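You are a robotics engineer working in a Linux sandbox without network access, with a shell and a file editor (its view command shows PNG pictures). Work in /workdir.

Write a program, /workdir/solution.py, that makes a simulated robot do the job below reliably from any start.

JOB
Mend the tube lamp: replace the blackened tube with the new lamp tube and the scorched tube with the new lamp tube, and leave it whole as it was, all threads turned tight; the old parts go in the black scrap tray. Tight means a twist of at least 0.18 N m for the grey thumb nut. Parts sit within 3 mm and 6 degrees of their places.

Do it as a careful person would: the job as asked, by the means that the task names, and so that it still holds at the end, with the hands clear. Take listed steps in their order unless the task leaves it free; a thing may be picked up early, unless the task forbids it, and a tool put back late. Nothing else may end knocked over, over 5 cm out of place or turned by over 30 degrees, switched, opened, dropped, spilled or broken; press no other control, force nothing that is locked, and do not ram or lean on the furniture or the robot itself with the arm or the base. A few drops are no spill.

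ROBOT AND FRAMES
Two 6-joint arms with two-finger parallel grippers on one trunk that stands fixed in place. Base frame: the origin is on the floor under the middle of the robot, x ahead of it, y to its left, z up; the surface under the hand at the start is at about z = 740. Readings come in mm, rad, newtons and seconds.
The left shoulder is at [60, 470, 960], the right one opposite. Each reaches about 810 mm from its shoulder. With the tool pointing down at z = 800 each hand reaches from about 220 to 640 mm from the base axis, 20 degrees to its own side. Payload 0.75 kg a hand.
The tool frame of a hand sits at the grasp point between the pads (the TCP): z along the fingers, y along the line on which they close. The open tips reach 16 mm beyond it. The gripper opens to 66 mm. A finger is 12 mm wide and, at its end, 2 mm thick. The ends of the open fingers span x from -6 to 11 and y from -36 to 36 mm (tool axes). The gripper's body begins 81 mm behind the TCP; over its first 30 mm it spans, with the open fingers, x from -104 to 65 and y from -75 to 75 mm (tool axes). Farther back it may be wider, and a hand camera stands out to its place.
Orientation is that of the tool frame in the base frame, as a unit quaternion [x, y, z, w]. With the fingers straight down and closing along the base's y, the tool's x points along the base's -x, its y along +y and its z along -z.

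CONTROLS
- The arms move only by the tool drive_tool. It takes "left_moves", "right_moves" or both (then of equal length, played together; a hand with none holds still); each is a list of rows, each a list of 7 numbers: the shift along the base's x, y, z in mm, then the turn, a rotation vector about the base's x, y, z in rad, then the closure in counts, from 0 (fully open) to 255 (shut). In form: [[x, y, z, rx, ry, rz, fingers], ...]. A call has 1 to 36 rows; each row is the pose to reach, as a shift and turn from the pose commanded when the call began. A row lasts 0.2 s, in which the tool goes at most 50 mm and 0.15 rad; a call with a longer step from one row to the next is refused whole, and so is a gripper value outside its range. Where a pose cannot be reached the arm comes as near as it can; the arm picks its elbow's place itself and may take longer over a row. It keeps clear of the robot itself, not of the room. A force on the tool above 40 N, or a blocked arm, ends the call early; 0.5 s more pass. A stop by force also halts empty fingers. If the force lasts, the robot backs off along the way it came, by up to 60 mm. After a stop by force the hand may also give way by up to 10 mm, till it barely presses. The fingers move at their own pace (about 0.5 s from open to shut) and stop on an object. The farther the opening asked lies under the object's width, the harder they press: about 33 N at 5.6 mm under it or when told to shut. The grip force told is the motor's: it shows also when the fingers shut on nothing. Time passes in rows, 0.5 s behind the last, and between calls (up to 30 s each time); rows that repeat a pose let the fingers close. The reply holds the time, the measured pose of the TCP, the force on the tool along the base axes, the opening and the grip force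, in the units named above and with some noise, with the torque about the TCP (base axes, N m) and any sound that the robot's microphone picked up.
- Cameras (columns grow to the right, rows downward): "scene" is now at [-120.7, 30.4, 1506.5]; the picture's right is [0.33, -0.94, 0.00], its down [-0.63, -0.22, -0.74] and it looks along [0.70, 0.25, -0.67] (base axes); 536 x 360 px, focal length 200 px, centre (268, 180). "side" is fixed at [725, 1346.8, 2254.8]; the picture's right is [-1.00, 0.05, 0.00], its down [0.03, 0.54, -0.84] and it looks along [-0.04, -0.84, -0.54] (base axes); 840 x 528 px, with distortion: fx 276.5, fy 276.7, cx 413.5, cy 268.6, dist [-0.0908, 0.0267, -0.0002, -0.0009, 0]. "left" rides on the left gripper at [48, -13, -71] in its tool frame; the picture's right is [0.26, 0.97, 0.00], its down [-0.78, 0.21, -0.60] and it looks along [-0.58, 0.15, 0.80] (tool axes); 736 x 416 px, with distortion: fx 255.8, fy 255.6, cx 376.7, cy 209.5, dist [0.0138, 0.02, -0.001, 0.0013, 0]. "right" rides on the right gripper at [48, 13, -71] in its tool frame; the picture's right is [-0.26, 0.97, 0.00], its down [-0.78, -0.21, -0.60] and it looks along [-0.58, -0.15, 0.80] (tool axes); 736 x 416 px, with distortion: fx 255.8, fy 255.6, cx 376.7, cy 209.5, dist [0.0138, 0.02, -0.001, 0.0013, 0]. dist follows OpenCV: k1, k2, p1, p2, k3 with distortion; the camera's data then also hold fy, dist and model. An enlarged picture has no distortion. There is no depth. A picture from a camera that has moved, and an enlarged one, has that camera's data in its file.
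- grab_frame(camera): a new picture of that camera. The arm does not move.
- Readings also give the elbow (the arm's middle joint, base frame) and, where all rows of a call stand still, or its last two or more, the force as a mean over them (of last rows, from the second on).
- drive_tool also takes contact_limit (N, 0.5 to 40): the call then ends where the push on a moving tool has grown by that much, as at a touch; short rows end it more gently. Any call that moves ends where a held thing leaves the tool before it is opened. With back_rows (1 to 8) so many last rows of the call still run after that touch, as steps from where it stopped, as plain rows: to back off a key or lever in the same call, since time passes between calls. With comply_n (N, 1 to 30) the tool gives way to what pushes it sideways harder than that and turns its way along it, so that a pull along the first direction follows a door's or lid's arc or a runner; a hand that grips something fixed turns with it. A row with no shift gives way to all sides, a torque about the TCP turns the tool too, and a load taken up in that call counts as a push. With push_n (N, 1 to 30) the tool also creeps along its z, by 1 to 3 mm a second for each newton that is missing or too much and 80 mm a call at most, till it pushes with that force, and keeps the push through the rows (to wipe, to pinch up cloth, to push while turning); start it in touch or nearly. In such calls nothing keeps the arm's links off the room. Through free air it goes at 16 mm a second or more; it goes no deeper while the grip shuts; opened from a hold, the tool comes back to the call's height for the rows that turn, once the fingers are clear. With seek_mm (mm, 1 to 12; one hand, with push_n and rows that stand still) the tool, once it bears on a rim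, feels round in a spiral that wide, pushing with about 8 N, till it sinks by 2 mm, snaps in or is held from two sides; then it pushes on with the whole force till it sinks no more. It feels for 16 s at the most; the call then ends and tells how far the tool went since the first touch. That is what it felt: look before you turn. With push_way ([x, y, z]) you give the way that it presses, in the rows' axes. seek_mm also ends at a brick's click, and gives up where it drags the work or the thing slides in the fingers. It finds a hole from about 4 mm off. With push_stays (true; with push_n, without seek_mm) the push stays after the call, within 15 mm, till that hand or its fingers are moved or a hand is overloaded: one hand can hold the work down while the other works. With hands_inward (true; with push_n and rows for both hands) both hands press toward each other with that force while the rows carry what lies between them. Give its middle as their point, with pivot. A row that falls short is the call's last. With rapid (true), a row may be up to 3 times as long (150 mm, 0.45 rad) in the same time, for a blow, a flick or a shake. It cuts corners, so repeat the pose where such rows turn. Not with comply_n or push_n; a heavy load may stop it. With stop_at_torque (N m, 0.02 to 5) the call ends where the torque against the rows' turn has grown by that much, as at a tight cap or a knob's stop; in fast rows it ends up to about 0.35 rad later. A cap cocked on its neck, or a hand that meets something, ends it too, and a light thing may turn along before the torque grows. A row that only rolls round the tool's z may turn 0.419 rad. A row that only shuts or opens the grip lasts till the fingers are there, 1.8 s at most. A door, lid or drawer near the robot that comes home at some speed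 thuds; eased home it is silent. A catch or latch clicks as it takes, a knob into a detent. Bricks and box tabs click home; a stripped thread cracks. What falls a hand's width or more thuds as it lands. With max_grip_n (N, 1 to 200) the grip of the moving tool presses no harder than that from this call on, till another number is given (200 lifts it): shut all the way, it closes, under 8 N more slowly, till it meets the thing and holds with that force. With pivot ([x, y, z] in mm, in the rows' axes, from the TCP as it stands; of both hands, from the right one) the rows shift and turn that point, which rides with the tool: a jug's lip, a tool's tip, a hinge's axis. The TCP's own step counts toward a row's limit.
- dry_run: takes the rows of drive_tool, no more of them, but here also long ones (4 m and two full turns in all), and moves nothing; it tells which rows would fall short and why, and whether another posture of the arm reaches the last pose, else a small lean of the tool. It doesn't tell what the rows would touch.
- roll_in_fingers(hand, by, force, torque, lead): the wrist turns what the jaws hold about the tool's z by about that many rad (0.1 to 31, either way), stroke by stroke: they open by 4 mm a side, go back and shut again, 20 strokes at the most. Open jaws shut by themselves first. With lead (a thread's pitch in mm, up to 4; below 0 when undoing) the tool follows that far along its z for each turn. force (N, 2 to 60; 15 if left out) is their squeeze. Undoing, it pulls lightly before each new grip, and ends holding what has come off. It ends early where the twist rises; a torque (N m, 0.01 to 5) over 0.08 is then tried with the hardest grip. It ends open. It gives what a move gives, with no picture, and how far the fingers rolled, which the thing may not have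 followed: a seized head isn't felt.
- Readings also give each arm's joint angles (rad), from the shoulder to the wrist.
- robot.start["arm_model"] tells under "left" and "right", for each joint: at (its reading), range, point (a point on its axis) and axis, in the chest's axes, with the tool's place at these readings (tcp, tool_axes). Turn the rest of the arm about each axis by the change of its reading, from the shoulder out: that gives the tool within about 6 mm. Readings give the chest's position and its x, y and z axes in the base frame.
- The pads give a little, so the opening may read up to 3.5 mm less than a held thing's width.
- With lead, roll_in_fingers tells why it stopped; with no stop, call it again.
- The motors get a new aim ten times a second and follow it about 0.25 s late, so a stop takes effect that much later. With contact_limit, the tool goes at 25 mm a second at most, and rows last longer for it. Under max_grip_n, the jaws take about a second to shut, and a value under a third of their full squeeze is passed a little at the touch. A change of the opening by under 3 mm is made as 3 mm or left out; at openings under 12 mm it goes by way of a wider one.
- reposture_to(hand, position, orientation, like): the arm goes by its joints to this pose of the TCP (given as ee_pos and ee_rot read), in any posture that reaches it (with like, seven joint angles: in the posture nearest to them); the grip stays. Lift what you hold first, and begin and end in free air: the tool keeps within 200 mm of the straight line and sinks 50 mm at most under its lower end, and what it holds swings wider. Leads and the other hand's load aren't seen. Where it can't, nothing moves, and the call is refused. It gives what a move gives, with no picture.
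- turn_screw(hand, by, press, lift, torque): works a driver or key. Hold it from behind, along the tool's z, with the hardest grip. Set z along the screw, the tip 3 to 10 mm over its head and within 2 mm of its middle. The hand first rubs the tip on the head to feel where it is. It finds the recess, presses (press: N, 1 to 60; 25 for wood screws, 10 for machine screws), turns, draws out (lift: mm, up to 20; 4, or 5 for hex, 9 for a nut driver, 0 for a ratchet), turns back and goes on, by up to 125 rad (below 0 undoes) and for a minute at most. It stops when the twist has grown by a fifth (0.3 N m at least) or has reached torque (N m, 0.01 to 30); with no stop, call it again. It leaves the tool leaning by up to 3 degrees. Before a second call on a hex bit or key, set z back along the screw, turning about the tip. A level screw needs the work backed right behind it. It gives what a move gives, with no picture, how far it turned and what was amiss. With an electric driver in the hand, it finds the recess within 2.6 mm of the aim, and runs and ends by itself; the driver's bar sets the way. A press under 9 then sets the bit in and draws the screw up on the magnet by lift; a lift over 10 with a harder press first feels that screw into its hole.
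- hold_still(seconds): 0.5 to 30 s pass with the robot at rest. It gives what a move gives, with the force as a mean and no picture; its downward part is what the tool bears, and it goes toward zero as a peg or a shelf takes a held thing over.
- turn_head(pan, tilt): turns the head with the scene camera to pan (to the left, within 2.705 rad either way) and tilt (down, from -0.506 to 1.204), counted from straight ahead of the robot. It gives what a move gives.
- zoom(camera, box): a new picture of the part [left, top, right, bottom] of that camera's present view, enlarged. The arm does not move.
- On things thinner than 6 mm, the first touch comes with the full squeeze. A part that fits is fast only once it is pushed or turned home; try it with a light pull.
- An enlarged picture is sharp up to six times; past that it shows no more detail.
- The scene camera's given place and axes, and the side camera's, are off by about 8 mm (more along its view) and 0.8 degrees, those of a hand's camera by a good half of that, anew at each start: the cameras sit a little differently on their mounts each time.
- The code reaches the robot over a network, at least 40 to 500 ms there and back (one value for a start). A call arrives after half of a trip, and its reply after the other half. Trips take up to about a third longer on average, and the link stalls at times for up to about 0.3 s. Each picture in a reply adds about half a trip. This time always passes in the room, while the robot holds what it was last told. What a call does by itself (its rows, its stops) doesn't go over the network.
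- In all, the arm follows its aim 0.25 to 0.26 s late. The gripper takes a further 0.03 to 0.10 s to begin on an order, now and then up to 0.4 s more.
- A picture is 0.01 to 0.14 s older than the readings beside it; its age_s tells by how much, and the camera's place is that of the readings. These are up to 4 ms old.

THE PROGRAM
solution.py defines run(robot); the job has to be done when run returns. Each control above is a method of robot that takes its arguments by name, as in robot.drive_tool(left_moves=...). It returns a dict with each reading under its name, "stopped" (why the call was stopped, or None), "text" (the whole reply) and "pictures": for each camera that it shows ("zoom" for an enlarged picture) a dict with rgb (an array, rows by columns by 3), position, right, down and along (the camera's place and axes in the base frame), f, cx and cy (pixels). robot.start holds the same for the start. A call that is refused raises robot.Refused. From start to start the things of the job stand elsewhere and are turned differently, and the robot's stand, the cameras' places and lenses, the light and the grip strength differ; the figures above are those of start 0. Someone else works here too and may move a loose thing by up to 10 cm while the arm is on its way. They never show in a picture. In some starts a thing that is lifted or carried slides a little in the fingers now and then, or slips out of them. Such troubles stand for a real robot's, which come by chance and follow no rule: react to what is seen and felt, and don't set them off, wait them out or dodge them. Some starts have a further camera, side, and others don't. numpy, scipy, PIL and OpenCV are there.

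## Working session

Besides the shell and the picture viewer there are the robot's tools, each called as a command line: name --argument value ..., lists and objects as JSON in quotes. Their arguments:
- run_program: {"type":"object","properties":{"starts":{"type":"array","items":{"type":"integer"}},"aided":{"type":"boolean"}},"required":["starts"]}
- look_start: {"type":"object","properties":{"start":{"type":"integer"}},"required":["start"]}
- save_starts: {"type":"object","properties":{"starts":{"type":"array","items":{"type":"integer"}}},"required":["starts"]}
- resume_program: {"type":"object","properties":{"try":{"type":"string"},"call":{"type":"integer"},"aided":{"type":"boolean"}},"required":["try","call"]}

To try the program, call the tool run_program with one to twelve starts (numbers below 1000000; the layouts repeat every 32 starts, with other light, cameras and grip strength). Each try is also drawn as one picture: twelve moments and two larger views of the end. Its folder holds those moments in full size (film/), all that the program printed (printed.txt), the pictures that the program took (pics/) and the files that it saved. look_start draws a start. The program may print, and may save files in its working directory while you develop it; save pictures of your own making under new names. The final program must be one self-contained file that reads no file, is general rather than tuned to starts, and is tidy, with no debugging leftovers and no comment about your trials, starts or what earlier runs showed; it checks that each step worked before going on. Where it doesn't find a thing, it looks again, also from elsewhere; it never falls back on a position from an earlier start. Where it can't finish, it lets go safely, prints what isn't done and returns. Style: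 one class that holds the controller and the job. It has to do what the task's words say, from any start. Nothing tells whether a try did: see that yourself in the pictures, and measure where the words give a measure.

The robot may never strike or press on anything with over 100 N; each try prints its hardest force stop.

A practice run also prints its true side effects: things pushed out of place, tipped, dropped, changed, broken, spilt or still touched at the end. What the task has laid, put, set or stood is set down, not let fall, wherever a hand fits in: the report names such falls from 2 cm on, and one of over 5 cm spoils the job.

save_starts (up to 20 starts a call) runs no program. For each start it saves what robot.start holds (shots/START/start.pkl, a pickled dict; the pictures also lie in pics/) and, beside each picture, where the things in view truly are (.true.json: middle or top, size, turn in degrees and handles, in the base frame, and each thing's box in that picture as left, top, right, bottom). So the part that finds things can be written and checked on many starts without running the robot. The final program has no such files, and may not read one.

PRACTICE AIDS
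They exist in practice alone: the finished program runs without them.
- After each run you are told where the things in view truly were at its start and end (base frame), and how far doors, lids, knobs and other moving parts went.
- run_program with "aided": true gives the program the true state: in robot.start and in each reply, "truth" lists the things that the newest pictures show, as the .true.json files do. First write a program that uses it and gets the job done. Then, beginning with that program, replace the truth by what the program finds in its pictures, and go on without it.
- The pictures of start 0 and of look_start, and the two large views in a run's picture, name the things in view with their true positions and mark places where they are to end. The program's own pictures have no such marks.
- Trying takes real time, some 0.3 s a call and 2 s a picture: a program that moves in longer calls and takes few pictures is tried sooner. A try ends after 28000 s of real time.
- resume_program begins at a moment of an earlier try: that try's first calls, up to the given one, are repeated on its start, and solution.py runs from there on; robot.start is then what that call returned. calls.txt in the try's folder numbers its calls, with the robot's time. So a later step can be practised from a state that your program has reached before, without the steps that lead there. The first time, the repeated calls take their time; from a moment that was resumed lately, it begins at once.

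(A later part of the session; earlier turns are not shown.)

View /workdir/v/a.png

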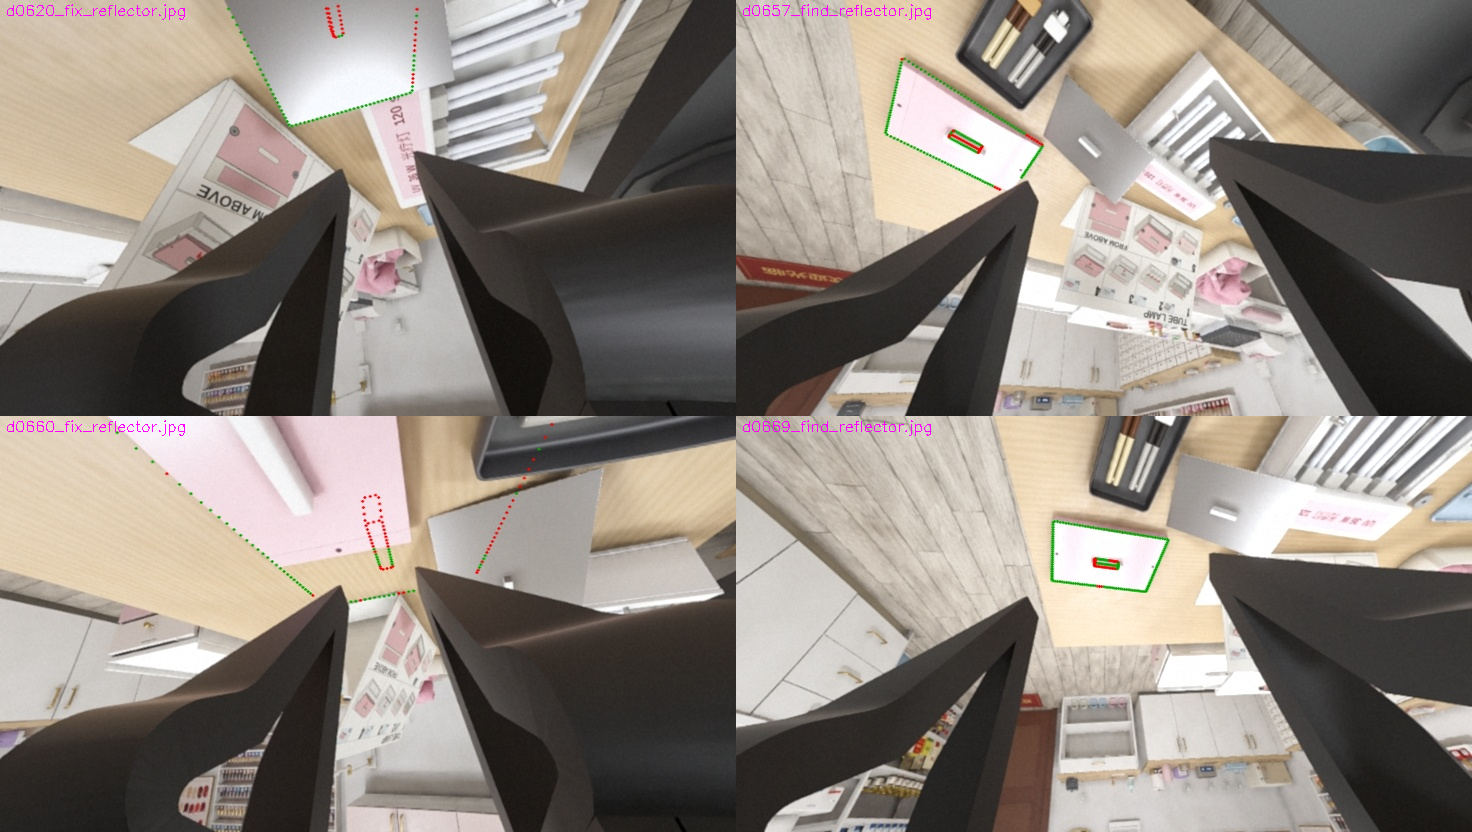

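```bash
cd /workdir && wc -l src/*.py && cat mk.sh final.sh && cat src/d_ctl.py
```

```text
   258 src/a_geo.py
   274 src/b_vision.py
   170 src/c_models.py
   381 src/d_ctl.py
   248 src/e_find.py
   180 src/f_plan.py
   689 src/g_job.py
  2200 total
#!/bin/bash
# usage: mk.sh dev/xN.py [state.pkl] -> solution.py with dev tail
cat src/[a-y]_*.py dev/devlib.py > lib.py; cp lib.py solution.py
if [ -n "$2" ]; then python3 -c "
import base64,zlib,sys; print('STATE=%r'%base64.b64encode(zlib.compress(open('$2','rb').read())))" >> solution.py; fi
cat $1 >> solution.py; python3 -m py_compile solution.py
#!/bin/bash
# final build -> $1 (default solution.py)
out=${1:-solution.py}
{ cat src/[a-y]_*.py | grep -v '#D$'; printf '\n\ndef run(robot):\n    Mender(robot).mend()\n'; } > $out
python3 -m py_compile $out && python3 chk.py $out; wc -l $out; awk 'length>120' $out | wc -l


# ---------------------------------------------------------------- the controller and the job

# A mishap after which a step is tried again raises InterruptedError; the other troubles end the job.
TROUBLES = (InterruptedError, RuntimeError, ValueError, LookupError)
OPEN = 66.0
TIGHT, FIRM = 0.24, 0.30
CARRY_LEVEL = 935.0
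SWEEPS = {"left": [(420, 720), (600, 620), (420, 500), (600, 380), (430, 300), (440, 150), (430, 0)],
          "right": [(420, -450), (600, -300), (420, -200), (620, -60), (430, -40), (440, 120)]}
STANDING = (6, 6, 2.5, 0.5, 0.5, 2)
HANDOVER = shift(370, 0, 1080) @ turn(Y, 10) @ turn(X, -90)
BASE_GRIP = pinch([0, -12, -7], 90, 25)
GLASS_GRIP = turn(Y, 180) @ pinch([0, -65, -6], 90, 20)
DROOP = shift(y=-3) @ turn(X, 3.5)
NUT_GRIP = pinch([0, 0, 3], 0)
LEANS = (0, 10, -10, 20, -20, 30)
NUDGES = np.array([ZERO, ZERO, Y, -Y, X, -X])
TILTS = [angle * axis for axis in (X, Y) for angle in (-16, -6, 6, 16)]

# The ways into the seats: poses, each with a push and with how far above it the plate may come to a halt.
# The reflector goes in by one corner, and is squared by the seat's walls.
HOOD_WAY = [(tipped(0, -0.5, 36), ZERO, 0), (tipped(0, -0.5, 24), ZERO, 5), (tipped(0, -0.5, 14), ZERO, 5),
            (tipped(0, 0, -3), ZERO, 5.5)]
REFLECTOR_WAY = [(tipped(1.2, 1.2, 14, 2.7, 2), ZERO, 0), (tipped(1.2, 1.2, 5, 2.7, 2), ZERO, 2.7),
                 (tipped(-1.5, 1.2, 5, 2.7, 2), -2.5 * X, 2.7), (tipped(-1, 1.2, 1, 2.7, -0.5), -1.5 * X, 5.5),
                 (tipped(0, -2, 1, 2.7), -3 * Y, 5.5), (tipped(0, -1, -3), -1.5 * Y, 5.5)]


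def make_thing(name, shape, box, pose, **handling):
    """level: the height at which its frame rests; floors: where else it may land, over the table; swing: how far
    it may turn unseen; tilts: how it may lie askew; shuns: what it may be mistaken for; cover: how much of it
    a search has to see. handling: grips, width, squeeze, slip (in the fingers) and so on."""
    usual = dict(floors=(), swing=60, tilts=(), shuns=(), cover=0.33, mounted=False, socket=None)
    return Record(name=name, shape=shape, box=box, pose=pose, level=pose[2, 3], **{**usual, **handling})


def resting(thing):
    """Where a thing would be if it stood level on what it last rested on."""
    pose = levelled(thing.pose, thing.shape.centre)
    return shift(z=thing.level - pose[2, 3]) @ pose


def middle_of(thing, pose):
    return apply(pose, np.mean(thing.box, 0))


class Mender:
    def __init__(self, robot):
        self.robot = robot
        self.reading = robot.start
        self.left, self.right = self.make_arm("left", -1), self.make_arm("right", 1)
        self.arms = [self.left, self.right]
        self.lamp = self.hood = self.reflector = self.stock = self.scrap = None
        self.loose, self.nuts, self.filled = [], [], set(range(len(SOCKETS)))
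        self.views = []
        self.replies = ""
        self.tries = 0

    def make_arm(self, name, sign):
        arm = Record(name=name, sign=sign, shoulder=np.array([60.0, -470.0 * sign, 960.0]), opening=OPEN,
                     thing=None, held=None, synced=False, rise=0.0, driven=np.zeros(6, bool),
                     offsets=np.zeros(6), way=np.zeros(6), give=np.zeros(6), bias=np.zeros((2, 6)))
        picture = self.robot.start["pictures"].get(name) or self.robot.grab_frame(camera=name)["pictures"][name]
        camera = shift(*picture["position"])
        camera[:3, :3] = Rotation.from_matrix(np.c_[picture["right"], picture["down"], picture["along"]]).as_matrix()
        arm.camera = inverse(self.read_pose(arm)) @ camera
        arm.command = self.joints(arm)
        return arm

    # ---- readings

    def call(self, control, **arguments):
        try:
            self.reading = getattr(self.robot, control)(**arguments)
        except self.robot.Refused as refusal:
            raise InterruptedError(f"the robot refused {control} ({refusal})") from refusal
        self.replies += self.reading["text"]
        return self.reading

    def read_pose(self, arm):
        pose = shift(*self.reading[arm.name + "_ee_pos"])
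        pose[:3, :3] = Rotation.from_quat(self.reading[arm.name + "_ee_rot"]).as_matrix()
        return pose

    def joints(self, arm):
        """The joints' readings, made finer with the TCP's."""
        q = np.array(self.reading[arm.name + "_joint angles"])[JOINTS]
        slope = jacobian(arm, q)[:3]
        rest = self.reading[arm.name + "_ee_pos"] - forward(arm, q)[:3, 3]
        return q + slope.T @ np.linalg.solve(slope @ slope.T + 4e4 * np.eye(3), rest)

    def width(self, arm):
        return self.reading[arm.name + "_gripper_width"]

    def tool(self, arm):
        """The tool's true pose, as far as the joints' offsets are known."""
        return forward(arm, self.joints(arm) + arm.offsets)

    def margin(self, arm, poses):
        """How far the arm stays from its limits (rad, or 100 mm of its reach) at a pose or at each of a stack."""
        q = solve(arm, poses) - arm.offsets
        return np.minimum(np.minimum(q - JOINT_LOW, JOINT_HIGH - q).min(-1), (REACH - stretch(arm, poses)) / 100)

    def lifted_margin(self, arm, poses, lift=50):
        return np.minimum(self.margin(arm, poses), self.margin(arm, shift(z=lift) @ poses))

    # ---- motion

    def lag(self, arm, q, way):
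        """How far each joint comes to rest from its command after moving the given way."""
        load = gravity(q)
        sag = [0.0005, 0.001, 0.007, 0, 0.0005, 0] + load * [0, 0.048, 0, 0, 0.015, 0]
        friction = [0.0025, 0.002, 0.004, 0.0025, 0.004, 0.0035] + abs(load) * [0, 0.03, 0.011, 0, 0, 0]
        return sag - way * friction + (arm.bias[0] * (1 - way) + arm.bias[1] * (1 + way)) / 2

    def commands(self, arm, path, force=(0, 0, 0)):
        """Joint commands that lead the joints along a path in spite of sag and friction, and end with a push."""
        anchor = self.joints(arm)
        lag = anchor - arm.command + arm.give
        give = jacobian(arm, path[-1])[:3].T @ force / 1000 / STIFFNESS
        arm.driven = np.zeros(6, bool)
        result = []
        for q, share in zip(path, ease(len(path))):
            moved = abs(q - anchor) > 0.0012
            arm.way = np.where(moved, np.sign(q - anchor), arm.way)
            arm.driven |= moved
            lag = np.where(moved, self.lag(arm, q, arm.way), lag)
            anchor = np.where(moved, q, anchor)
            result.append(q - lag + arm.give + share * (give - arm.give))
        arm.give = give
        return result

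    def send(self, arm, commands, openings=None, **options):
        """Play joint commands and openings as rows, in as many calls as that takes."""
        rows, last, swing = [], arm.command, 0.42 if options.get("rapid") else 0.14
        for q, opening in zip(commands, openings or [arm.opening] * len(commands)):
            step = difference(forward(arm, q), forward(arm, last))
            parts = int(max(norm(step[:3]) / 45, norm(step[3:]) / swing)) + 1
            rows += [(last + (q - last) * (k + 1) / parts, opening) for k in range(parts)]
            last = q
        while rows:
            origin, moves, spin = forward(arm, arm.command), [], np.zeros(3)
            for q, opening in rows[:36]:
                step = difference(forward(arm, q), origin)
                if norm(step[3:]) > 1 and step[3:] @ spin < 0:
                    step[3:] -= 2 * np.pi * unit(step[3:])
                if moves and norm(step[3:] - spin) > 1.06 * swing:
                    break
                spin = step[3:]
                moves.append([*map(float, step), float(np.clip(255 * (1 - opening / OPEN), 0, 255))])
            reply = self.call("drive_tool", **{arm.name + "_moves": moves}, **options)
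            (arm.command, arm.opening), rows = rows[len(moves) - 1], rows[len(moves):]
            stopped = self.arms if reply["stopped"] else [arm] * ("out of reach" in reply["text"])
            for each in stopped:
                each.command, each.give, each.synced = self.joints(each), np.zeros(6), False
            self.check_hold(arm)
            if stopped:
                raise InterruptedError(f"the {arm.name} arm was stopped")

    def check_path(self, arm, path):
        """Raise InterruptedError if a joint path would bring the hand up against the other one."""
        gaps = hand_gaps([forward(arm, q + arm.offsets) for q in path], [self.tool(self.arms[arm is self.left])])
        if gaps.min() < 35: print("      gap", gaps.min().round())  #D
        if gaps.min() < min(14, gaps[0] - 3):
            raise InterruptedError("the hands are in each other's way")

    def check_hold(self, arm):
        """Raise InterruptedError if what the hand carried has left it."""
        thing = arm.thing
        if thing and self.width(arm) < thing.width - 5:
            thing.pose, arm.thing = self.tool(arm) @ arm.held, None
            raise InterruptedError(f"the {thing.name} slipped out of the fingers")

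    def route(self, arm, start, goal, speed, spin):
        """Joint angles along a straight line, with the wrist turning the way that its limits allow."""
        q0, q1 = start + arm.offsets, solve(arm, goal)
        origin = forward(arm, q0)[:3, 3]
        count = int(np.ceil(5 * max(norm(goal[:3, 3] - origin) / speed, abs(q1 - q0)[[0, 3, 5]].max() / spin,
                                    norm(difference(goal, forward(arm, q0))[3:]) / spin))) + 2
        path = []
        for share in ease(count):
            q = q0 + share * (q1 - q0)
            pose = forward(arm, q)
            pose[:3, 3] = origin + share * (goal[:3, 3] - origin)
            q += (solve(arm, pose) - q + np.pi) % (2 * np.pi) - np.pi
            end = JOINT_END if q[4] > JOINT_LOW[4] else np.inf  # with a straight wrist only the two rolls' sum counts
            path.append(np.clip(q - arm.offsets, -end, end))
        return path

    def move(self, arm, *goals, speed=140, spin=0.45, free=True, force=(0, 0, 0), **options):
        path = [self.joints(arm)]
        for goal in goals:
            path += self.route(arm, path[-1], goal, speed, spin)
        self.check_path(arm, path)
        self.send(arm, self.commands(arm, path[1:], force), **options)
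        self.note(arm, path[-1], free)  #D
        if free:
            error = np.clip(self.joints(arm) - path[-1], -0.012, 0.012)
            for k, way in enumerate(SIDES):
                arm.bias[k] += 0.15 * error * (arm.driven & (arm.way == way))

    def settle(self, arm, goal, within):
        """Move till the hand rests at a goal. The joints stick and slip, so each further try is content with less."""
        for slack in 1 + 0.6 * np.arange(6):
            error = difference(goal, self.tool(arm)) / slack
            if norm(error[:3]) < within and norm(error[3:]) < 0.012:
                break
            self.move(arm, goal, speed=30)

    def jump(self, arm, goal):
        """Go by the joints through free air; this also makes the command known."""
        q = solve(arm, goal) - arm.offsets
        command = self.commands(arm, [q])[0]
        pose = forward(arm, command)
        self.call("reposture_to", hand=arm.name, position=pose[:3, 3].tolist(),
                  orientation=Rotation.from_matrix(pose[:3, :3]).as_quat().tolist(),
                  like=np.insert(command, 2, 0).tolist())
        arm.command, arm.synced = command, True
        self.note(arm, q, "jump")  #D
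        self.check_hold(arm)

    def travel(self, arm, goal):
        """Go to a goal by way of a level that clears everything on the table."""
        here = self.tool(arm)
        raised = [within_reach(arm, shift(z=max(CARRY_LEVEL - pose[2, 3], 0)) @ pose) for pose in (here, goal)]
        if not arm.synced:
            self.move(arm, raised[0])
            self.jump(arm, self.tool(arm))
        elif norm(goal[:2, 3] - here[:2, 3]) < 25 and norm(difference(goal, here)[3:]) < 0.3:
            raised = []
        self.move(arm, *[pose for pose in raised if pose[2, 3] < CARRY_LEVEL + 1], within_reach(arm, goal))

    def play(self, arm, *parts, **options):
        """One call made of joint paths, of poses to go to slowly and of openings for the fingers."""
        path, openings, opening = [self.joints(arm)], [], arm.opening
        for part in parts:
            if np.isscalar(part):
                part, opening = path[-1:] * 2, part
            elif isinstance(part, np.ndarray):
                part = self.route(arm, path[-1], part, 40, 0.45)
            path += part
            openings += [opening] * len(part)
        self.send(arm, self.commands(arm, path[1:]), openings, **options)

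    def press(self, arm, force):
        """Make the hand push with a force on what it touches, whatever it pushed with before."""
        q = self.joints(arm)
        slope = jacobian(arm, q)
        arm.way = np.clip(np.linalg.solve(slope, np.r_[unit(force), 0, 0, 0]) / 0.0003, -1, 1)
        arm.give = slope[:3].T @ force / 1000 / STIFFNESS
        goal = q - self.lag(arm, q, arm.way) + arm.give
        self.send(arm, [arm.command + share * (goal - arm.command) for share in ease(4)])

    def relax(self, arm):
        self.press(arm, np.zeros(3))

    def shove(self, arm, goal, beyond, force):
        """One brisk push: the hand is sent beyond a goal for a moment, and ends pushing there with a force."""
        far, near = (solve(arm, pose) - arm.offsets for pose in (shift(*beyond) @ goal, goal))
        command = self.commands(arm, [far], force)[0]
        self.send(arm, [command] + [command + near - far] * 2)

    def twist(self, arm):
        """The torque, in N m, that holds the wrist back from where it was told to roll."""
        q = self.joints(arm)
        return (STIFFNESS * arm.way * (arm.command + self.lag(arm, q, arm.way) - q))[5]

    def grip(self, arm, opening, force=None):
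        options = {} if force is None else {"max_grip_n": force}
        self.send(arm, [arm.command] * 2, [opening] * 2, **options)
        return self.width(arm)

    def park(self, arm):
        self.travel(arm, hand([290, -560 * arm.sign, 1060], 0))

    # ---- seeing

    def look(self, arm, masked=True):
        picture = self.robot.grab_frame(camera=arm.name)["pictures"][arm.name]
        tool = self.tool(arm)
        view = make_view(picture, tool @ arm.camera)
        view.arm, view.q, view.tool, view.width = arm, self.joints(arm), tool, self.width(arm)
        view.picture = picture  #D
        if masked:
            self.mask_fingers(view)
        return view

    def mask_fingers(self, view):
        for hull in finger_hulls(view.width):
            block(view, apply(view.tool, hull))

    def calibrate_camera(self, arm, views, narrow):
        """Find how the camera sits on the hand from the edges of the open fingers.

        A view of them half shut tells the true fit from those that follow a wrong edge."""
        def refit(start):
            return track(views, shape, shift(), (6, 6, 6, 0.5, 0.5, 0.5), (8, 5, 3), start)

        def worth(fit):
            return fit.score + 3 * track([narrow], half_shut, fit.pose, (0.2, 0.2, 0.2, 0.05, 0.05, 0.05), (3,)).score

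        shape, half_shut = finger_model(views[0].width), finger_model(narrow.width)
        for view in (*views, narrow):
            view.pose = arm.camera
        sight = unit(PAD - arm.camera[:3, 3])
        fit = max((refit(locate(view, fingers, shift(*depth * sight), (3, 3, 3, 0.6, 0.6, 0.6), 35).pose)
                   for view, fingers in ((views[0], shape), (views[-1], shape), (narrow, half_shut))
                   for depth in range(-16, 17, 8)), key=worth)
        fit = max((refit(fit.pose @ shift(0, y, z)) for y in (-2, 0, 2) for z in (-4, 0, 4)), key=worth)
        print(arm.name, "camera", (inverse(fit.pose) @ arm.camera)[:3, 3], round(fit.share, 2), round((worth(fit) - fit.score) / 3))  #D
        arm.camera = inverse(fit.pose) @ arm.camera
        for view in views:
            view.pose = view.tool @ arm.camera
            self.mask_fingers(view)

    def calibrate_joints(self, fixes):
        """Fit the joints' offsets and the lamp's place to sightings of the lamp."""
        def residuals(x):
            lamp, offsets = on_table(*x[12:]), {"left": x[:6], "right": x[6:12]}
            rows = [x[:12] / 0.06]
            for arm, q, relative in fixes:
                seen = forward(arm, q + offsets[arm.name]) @ relative
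                error = difference(lamp @ shift(z=FLANGE), seen @ shift(z=FLANGE))
                rows.append(np.r_[error[:3] / 1.5, error[3:] / 0.005])
            return np.concatenate(rows)
        start = np.r_[self.left.offsets, self.right.offsets, self.lamp.pose[:2, 3], yaw_of(self.lamp.pose)]
        x = least_squares(residuals, least_squares(residuals, start, loss="soft_l1").x, loss="cauchy", f_scale=2).x
        self.left.offsets, self.right.offsets, self.lamp.pose = x[:6], x[6:12], on_table(*x[12:])

    def viewpoints(self, arm, target, count, distances, floor):
        """Well spread tool poses from which the camera sees a point from above, clear of the fingers."""
        random = np.random.default_rng(0)
        sight = unit(np.array([-0.3, -0.13 * arm.sign, 0.93]))
        across = unit(np.cross(target - arm.shoulder, Z))
        poses = []
        for lean in (20, 35, 50, 65):
            for _ in range(600):
                pose = (turn(across, random.uniform(-10, lean)) @ turn(np.cross(across, Z), random.uniform(-15, 15))
                        @ hand([0, 0, 0], random.uniform(-160, 160)))
                line_of_sight = pose[:3, :3] @ sight
                pose[:3, 3] = target - random.uniform(*distances) * line_of_sight - apply(pose, arm.camera[:3, 3])
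                free = pose[2, 3] > floor and pose[0, 3] > 200
                if free and line_of_sight[2] < -0.55 and self.margin(arm, pose) > 0.08:
                    poses.append(pose)
            if len(poses) > 80:
                break
        if not poses:
            return []
        angles = np.array([solve(arm, pose) for pose in poses]) * [2, 2, 1.5, 1, 1, 0.5]
        chosen = [int(np.linalg.norm(angles - angles.mean(0), axis=1).argmin())]
        while len(chosen) < min(count, len(poses)):
            chosen.append(int(np.linalg.norm(angles[:, None] - angles[chosen], axis=2).min(1).argmax()))
        return [poses[k] for k in sorted(chosen, key=lambda k: angles[k, 5])]

    def aimed(self, arm, target, distance):
        """A tool pose from which the camera sees a point between the fingers, from as high above as it can."""
        sight = unit(np.array([-0.36, -0.13 * arm.sign, 0.92]))
        outward = np.degrees(np.arctan2(*(target - arm.shoulder)[1::-1]))
        for lean in range(-20, 60, 5):
            pose = hand([0, 0, 0], outward, lean)
            pose[:3, 3] = target - apply(pose, arm.camera[:3, 3] + distance * sight)
            if self.margin(arm, pose) > 0.1:
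                return pose
        return None

    def overlook(self, arm):
        """Views of the table on an arm's side, with which the hand's camera is also calibrated."""
        poses = [self.aimed(arm, np.array([*target, TABLE + 50]), 460) for target in SWEEPS[arm.name]]
        views = []
        for pose in poses:
            if pose is not None and pose[2, 3] > 980:
                self.jump(arm, pose)
                views.append(self.look(arm, masked=False))
        self.grip(arm, 20)
        narrow = self.look(arm, masked=False)
        self.grip(arm, OPEN)
        self.park(arm)
        self.calibrate_camera(arm, views, narrow)
        return views
```

```bash
cd /workdir && cat src/e_find.py
```

```text
    # ---- finding things

    def fits_in(self, views, shape, low, high, yaws, cell=4.0, floor=TABLE, doubt=(10, 10, 6, 2, 2, 4), swing=False):
        """All fits of a model that stands somewhere in a region, the best first."""
        fits = []
        for view in views:
            for guess in search(view, shape, low, high, yaws, cell, 2 if len(views) > 1 else 5, floor):
                fits.append(locate(view, shape, guess, doubt, 10, swing))
                fits[-1].view = view
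        return sorted(fits, key=lambda fit: -fit.score)

    def survey(self):
        """Look over the table, find the lamp and calibrate both arms on it."""
        for arm in self.arms:
            self.jump(arm, hand([290, -560 * arm.sign, 1060], 0))
        for arm in self.arms:
            self.views += self.overlook(arm)
        shape, doubt = closed_lamp(), (20, 20, 20, 4, 4, 4)
        fits = self.fits_in(self.views[3:7] + self.views[-4:], shape, (280, -200), (620, 480),
                             np.arange(-170, -9, 4.0), doubt=doubt, swing=True)
        if fits[0].share < 0.65:
            raise RuntimeError("the lamp is not to be seen")
        self.lamp = make_thing("lamp", shape, LAMP_BOX, on_table(*fits[0].pose[:2, 3], yaw_of(fits[0].pose)))
        fixes = [(fit.view.arm, fit.view.q, inverse(fit.view.tool) @ fit.pose) for fit in fits
                 if fit.share > 0.65 and fit.score > fits[0].score / 2 and norm((fit.pose - fits[0].pose)[:3, 3]) < 120]
        for arm in self.arms:
            self.calibrate_joints(fixes)
            for pose in self.viewpoints(arm, apply(self.lamp.pose, [0, 20, FLANGE]), 7, (170, 300), 930):
                self.jump(arm, pose)
                view = self.look(arm)
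                self.views.append(view)
                fit = locate(view, shape, self.lamp.pose, doubt, 45, True)
                if fit.share > 0.65 and fit.support > 60:
                    fixes.append((arm, view.q, inverse(view.tool) @ fit.pose))
                    self.calibrate_joints(fixes)
            self.park(arm)
        print(np.degrees(self.left.offsets), np.degrees(self.right.offsets), self.lamp.pose[:2, 3], yaw_of(self.lamp.pose), len(fixes))  #D
        for view in self.views:
            view.tool = forward(view.arm, view.q + view.arm.offsets)
            view.pose = view.tool @ view.arm.camera

    def map_table(self):
        """Find the trays, the table's edges and whatever else stands on it."""
        own = [[view for view in self.views if view.arm is arm] for arm in self.arms]
        trays = []
        for name, shape, views, low, high in (("tube tray", stock_model(), own[0][:5], (280, 200), (640, 780)),
                                              ("scrap tray", scrap_model(), own[1][:5], (280, -580), (660, -20))):
            fit = self.fits_in(views, shape, low, high, np.arange(-180, 0, 5.0))[0]
            if fit.share < 0.7:
                raise RuntimeError(f"the {name} is not to be seen")
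            trays.append(make_thing(name, shape, TRAY_BOX, on_table(*fit.pose[:2, 3], yaw_of(fit.pose))))
        self.stock, self.scrap = trays
        self.scrap.cover = 0.5
        likeness = np.concatenate([wood_likeness(views, self.lamp.pose) for views in own])
        votes, looks = (likeness > 0.55).sum(0), np.isfinite(likeness).sum(0)
        wood = (votes > 0) & (votes >= 0.5 * looks) | (looks == 0) & footprint(self.lamp.pose, LAMP_BOX, 70)
        wood |= footprint(self.lamp.pose, LAMP_BOX, 12)
        rows = np.flatnonzero(wood[:, 30:80].mean(1) > 0.7)
        top = np.zeros_like(wood)
        top[rows[0]:rows[-1] + 1, np.flatnonzero(wood[rows].mean(0) > 0.5)[0]:] = True
        clutter = top & ~wood & (MAP_POINTS[..., 0] > 500)
        for tray in trays:
            clutter &= ~footprint(tray.pose, TRAY_BOX, 25)
        self.from_edge = depths(top)
        self.from_clutter = depths(cv2.morphologyEx(clutter.astype(np.uint8), cv2.MORPH_OPEN, np.ones((9, 9))) == 0)
        self.views = []

    def look_past(self, arm):
        """A view in which what the hand carries is blanked out."""
        view = self.look(arm)
        if arm.thing:
            block(view, apply(view.tool @ arm.held, corners(*np.array(arm.thing.box) + [[-2], [2]])))
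        return view

    def is_apart(self, thing, pose):
        """Whether a place is not that of another thing of the same kind, be it loose or in the lamp."""
        others = [(other.box, other.pose) for other in self.loose if other is not thing]
        others += [(TUBE_BOX, self.lamp.pose @ SOCKETS[k]) for k in self.filled]
        others += [(NUT_BOX, self.stud(nut.arm, nut.side)) for nut in self.nuts if nut.mounted]
        middle = middle_of(thing, pose)
        return all(norm(middle_of(thing, other) - middle) > 17 for box, other in others if box == thing.box)

    def in_place(self, view, thing, reach):
        """The best fit of a thing where it was last known to be."""
        level = resting(thing)
        guesses = [level] + [thing.pose] * bool(thing.pose[2, 2] < 0.9993 or abs(thing.pose - level)[2, 3] > 6)
        return best_of(locate(view, thing.shape, guess, STANDING, reach) for guess in guesses)

    def fix(self, arm, thing, reach=25):
        """Correct a thing's place from where the hand is now; tell whether it is seen there.

        A poor fit is also tried farther along the thing's edges, in case it was moved."""
        view, level = self.look_past(arm), resting(thing)
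        fit = self.in_place(view, thing, reach)
        if fit.share < 0.9:
            fit = self.askew(view, thing, fit, level)
        if fit.share < 0.85:
            for step in np.concatenate([np.outer((-75, -50, -25, 25, 50, 75), axis) for axis in (X, Y)]):
                rival = locate(view, thing.shape, level @ shift(*step), STANDING, 25)
                better = rival.share > max(fit.share + 0.05, 0.75) and rival.score > fit.score + 3
                if better and self.is_apart(thing, rival.pose):
                    fit = rival
        self.debug("fix " + thing.name, view, thing.shape, fit, thing.pose)  #D
        if not self.believe(thing, fit):
            return False
        arm.rise = np.clip((apply(fit.pose, thing.shape.centre) - apply(level, thing.shape.centre))[2], -5, 5)
        return True

    def refine(self, arm, thing, reach, doubt, *elsewhere):
        """Like fix, for a thing that this hand has just seen from nearby."""
        view, guesses = self.look_past(arm), [shift(z=arm.rise) @ resting(thing), *elsewhere]
        fit = best_of(locate(view, thing.shape, guess, doubt, reach) for guess in guesses)
        self.debug("refine " + thing.name, view, thing.shape, fit, thing.pose)  #D
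        return self.believe(thing, fit)

    def believe(self, thing, fit):
        """Take a fit for the thing's place if it is a good one; tell whether it is."""
        seen = fit.share > 0.55 and fit.support > 8 and fit.spread[:2].max() < 3.6 and self.is_apart(thing, fit.pose)
        if seen:
            thing.pose = fit.pose
        return seen

    def askew(self, view, thing, fit, near):
        """The fit, or a clearly better one of the thing lying tilted near a pose."""
        guesses = [near @ about(thing.shape.centre, rotation(np.radians(tilt))) for tilt in thing.tilts]
        rivals = [locate(view, thing.shape, guess, (8, 8, 8, 4, 4, 4), 25) for guess in guesses]
        return best_of([fit] + [rival for rival in rivals if rival.score > fit.score + 4])

    def find(self, arm, thing):
        """Search for a thing round its last known place, from above and from other sides; wider after each mishap."""
        size, reach = norm(np.subtract(*thing.box)[:2]), 150 + 40 * self.tries
        middle = facing(arm, shift(*middle_of(thing, resting(thing))))
        yaws = yaw_of(thing.pose) + np.arange(-thing.swing, thing.swing + 1, 5.0)
        levels = [thing.level] + [TABLE + floor for floor in thing.floors if abs(TABLE + floor - thing.level) > 6]
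        beside = [side * arm.sign * Y for side in (230, 170, -230, -170)]
        for offset in beside if arm.thing else reach * np.array([ZERO, 0.85 * Y, -0.85 * Y, -0.6 * X, 0.6 * X]):
            pose = self.aimed(arm, apply(middle, offset), 110 + reach + 0.4 * size)
            if pose is None or pose[2, 3] < CARRY_LEVEL - 30:
                continue
            self.travel(arm, pose)
            if not arm.thing and arm.opening < OPEN:
                self.grip(arm, OPEN)
            view = self.look_past(arm)
            for other in thing.shuns:
                block(view, apply(other.pose, corners(*other.box)))
            fits = [fit for level in levels
                    for fit in self.fits_in([view], thing.shape, thing.pose[:2, 3] - reach, thing.pose[:2, 3] + reach,
                                             yaws, 1 + size / 120, level, (10, 10, 3, 2, 2, 4))]
            fits.append(self.in_place(view, thing, 12))
            fits[-1].score += 8 * (fits[-1].share > 0.85)
            fits = sorted((fit for fit in fits if self.is_apart(thing, fit.pose)), key=lambda fit: -fit.score)
            fits += [self.askew(view, thing, fit, fit.pose) for fit in fits[:3] if fits[0].share < 0.9]
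            fit = best_of(fit for fit in fits if fit.spread[:2].max() < 3.6 and self.is_apart(thing, fit.pose))
            if fit: self.debug("find " + thing.name, view, thing.shape, fit, thing.pose)  #D
            if fit and fit.share > 0.72 and fit.support > 8 and fit.cover > thing.cover:
                thing.pose, level = fit.pose, levelled(fit.pose, thing.shape.centre)[2, 3]
                if thing.floors and abs(level - thing.level) > 5:
                    thing.level = level
                return
        raise InterruptedError(f"the {thing.name} is not to be seen")

    def fix_held(self, arm):
        """Measure how the thing lies in the fingers. A larger slip is believed only where it fits clearly better."""
        view, thing = self.look(arm), arm.thing
        guess = view.tool @ between_pads(arm.held)
        fit = locate(view, thing.shape, guess, np.minimum(thing.slip, (2, 2, 1, 0.6, 0.6, 0.6)), 10)
        tilted = [view.tool @ about(PAD, turn(Y, tilt)) @ between_pads(arm.held) for tilt in (0, -6, 6)]
        slipped = best_of(locate(view, thing.shape, pose, thing.slip, 25) for pose in tilted)
        if slipped.score > fit.score + 1: print(f"      loose {slipped.score:.1f} {slipped.share:.2f} tight {fit.score:.1f} {fit.share:.2f}")  #D
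        if slipped.score > fit.score + 4:
            fit = slipped
        self.debug("held " + thing.name, view, thing.shape, fit, guess)  #D
        if fit.share > 0.5:
            arm.held = inverse(view.tool) @ fit.pose

    # ---- taking and leaving things

    def hover(self, arm, thing, relative, opening=None):
        """Bring the hand to a pose that is tied to a thing, and see the thing from there."""
        for _ in range(3):
            self.travel(arm, thing.pose @ relative)
            if opening is not None and opening != arm.opening:
                self.grip(arm, opening)
            expected = thing.pose
            if not self.fix(arm, thing):
                self.find(arm, thing)
            elif norm(difference(thing.pose @ relative, expected @ relative)[:3]) < 15:
                return
        raise InterruptedError(f"the {thing.name} is not where it seemed to be")

    def close_in(self, arm, thing, grip, opening, back=70):
        """Put the open fingers round a grip on a thing, looking on the way down.

        If the arm is too short to follow the thing's slant, it is taken as if it lay level."""
        self.hover(arm, thing, grip @ shift(z=-back), opening)
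        if stretch(arm, shift(z=45) @ thing.pose @ grip) > REACH:
            grip = inverse(thing.pose) @ levelled(thing.pose, grip[:3, 3]) @ grip
        if stretch(arm, thing.pose @ grip) > REACH + 5:
            raise InterruptedError(f"the {thing.name} is out of this grip's reach")
        for heights, speed in (((22,), 70), ((6, 0), 40)):
            expected = thing.pose @ grip
            self.move(arm, *[shift(z=height) @ expected for height in heights], speed=speed)
            if not self.fix(arm, thing, 15) or norm(difference(thing.pose @ grip, expected)[:3]) > 9:
                raise InterruptedError(f"the {thing.name} has gone from its place")
        self.settle(arm, thing.pose @ grip, 1.0)
        self.show(arm, "closed in", thing.pose @ grip)  #D
        miss = difference(thing.pose @ grip, self.tool(arm))
        if norm(miss[:2]) > 4 or not -4 < miss[2] < 5:
            raise InterruptedError(f"the fingers don't get round the {thing.name}")

    def grasp(self, arm, thing):
        if abs(self.grip(arm, 0, thing.squeeze) - thing.width) > 3.5:
            raise InterruptedError(f"the fingers missed the {thing.name}")
        arm.thing, arm.held = thing, between_pads(inverse(self.tool(arm)) @ thing.pose)
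        self.show(arm, "grasped " + thing.name, thing.pose)  #D

    def pick(self, arm, thing, grip):
        """Lift a thing that lies free."""
        self.close_in(arm, thing, grip, min(thing.width + 20, 44))
        self.grasp(arm, thing)
        self.move(arm, shift(z=45) @ self.tool(arm), speed=50)
        self.fix_held(arm)

    def let_go(self, arm, room=16):
        """Stop pushing and open the fingers by so much."""
        self.relax(arm)
        if arm.thing:
            arm.thing.pose, arm.thing = self.tool(arm) @ arm.held, None
        self.grip(arm, min(self.width(arm) + room, OPEN))

    def put_down(self, arm, place, room=16):
        """Carry the thing to a place, lower it until it rests there and leave it."""
        thing = arm.thing
        self.travel(arm, shift(z=35) @ place @ inverse(arm.held))
        self.fix_held(arm)
        goal = place @ inverse(arm.held)
        self.move(arm, shift(z=7) @ goal, speed=50)
        thing.level = place[2, 3]
        for depth in range(1, 17, 3):
            self.move(arm, shift(z=-depth) @ goal, speed=15, free=False)
            self.show(arm, f"down {depth}", goal)  #D
            if self.tool(arm)[2, 3] > goal[2, 3] - depth + 2.5:
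                break
        else:
            raise InterruptedError(f"the {thing.name} finds nothing to rest on")
        self.let_go(arm, room)
        self.move(arm, shift(z=45) @ self.tool(arm), speed=60)
```

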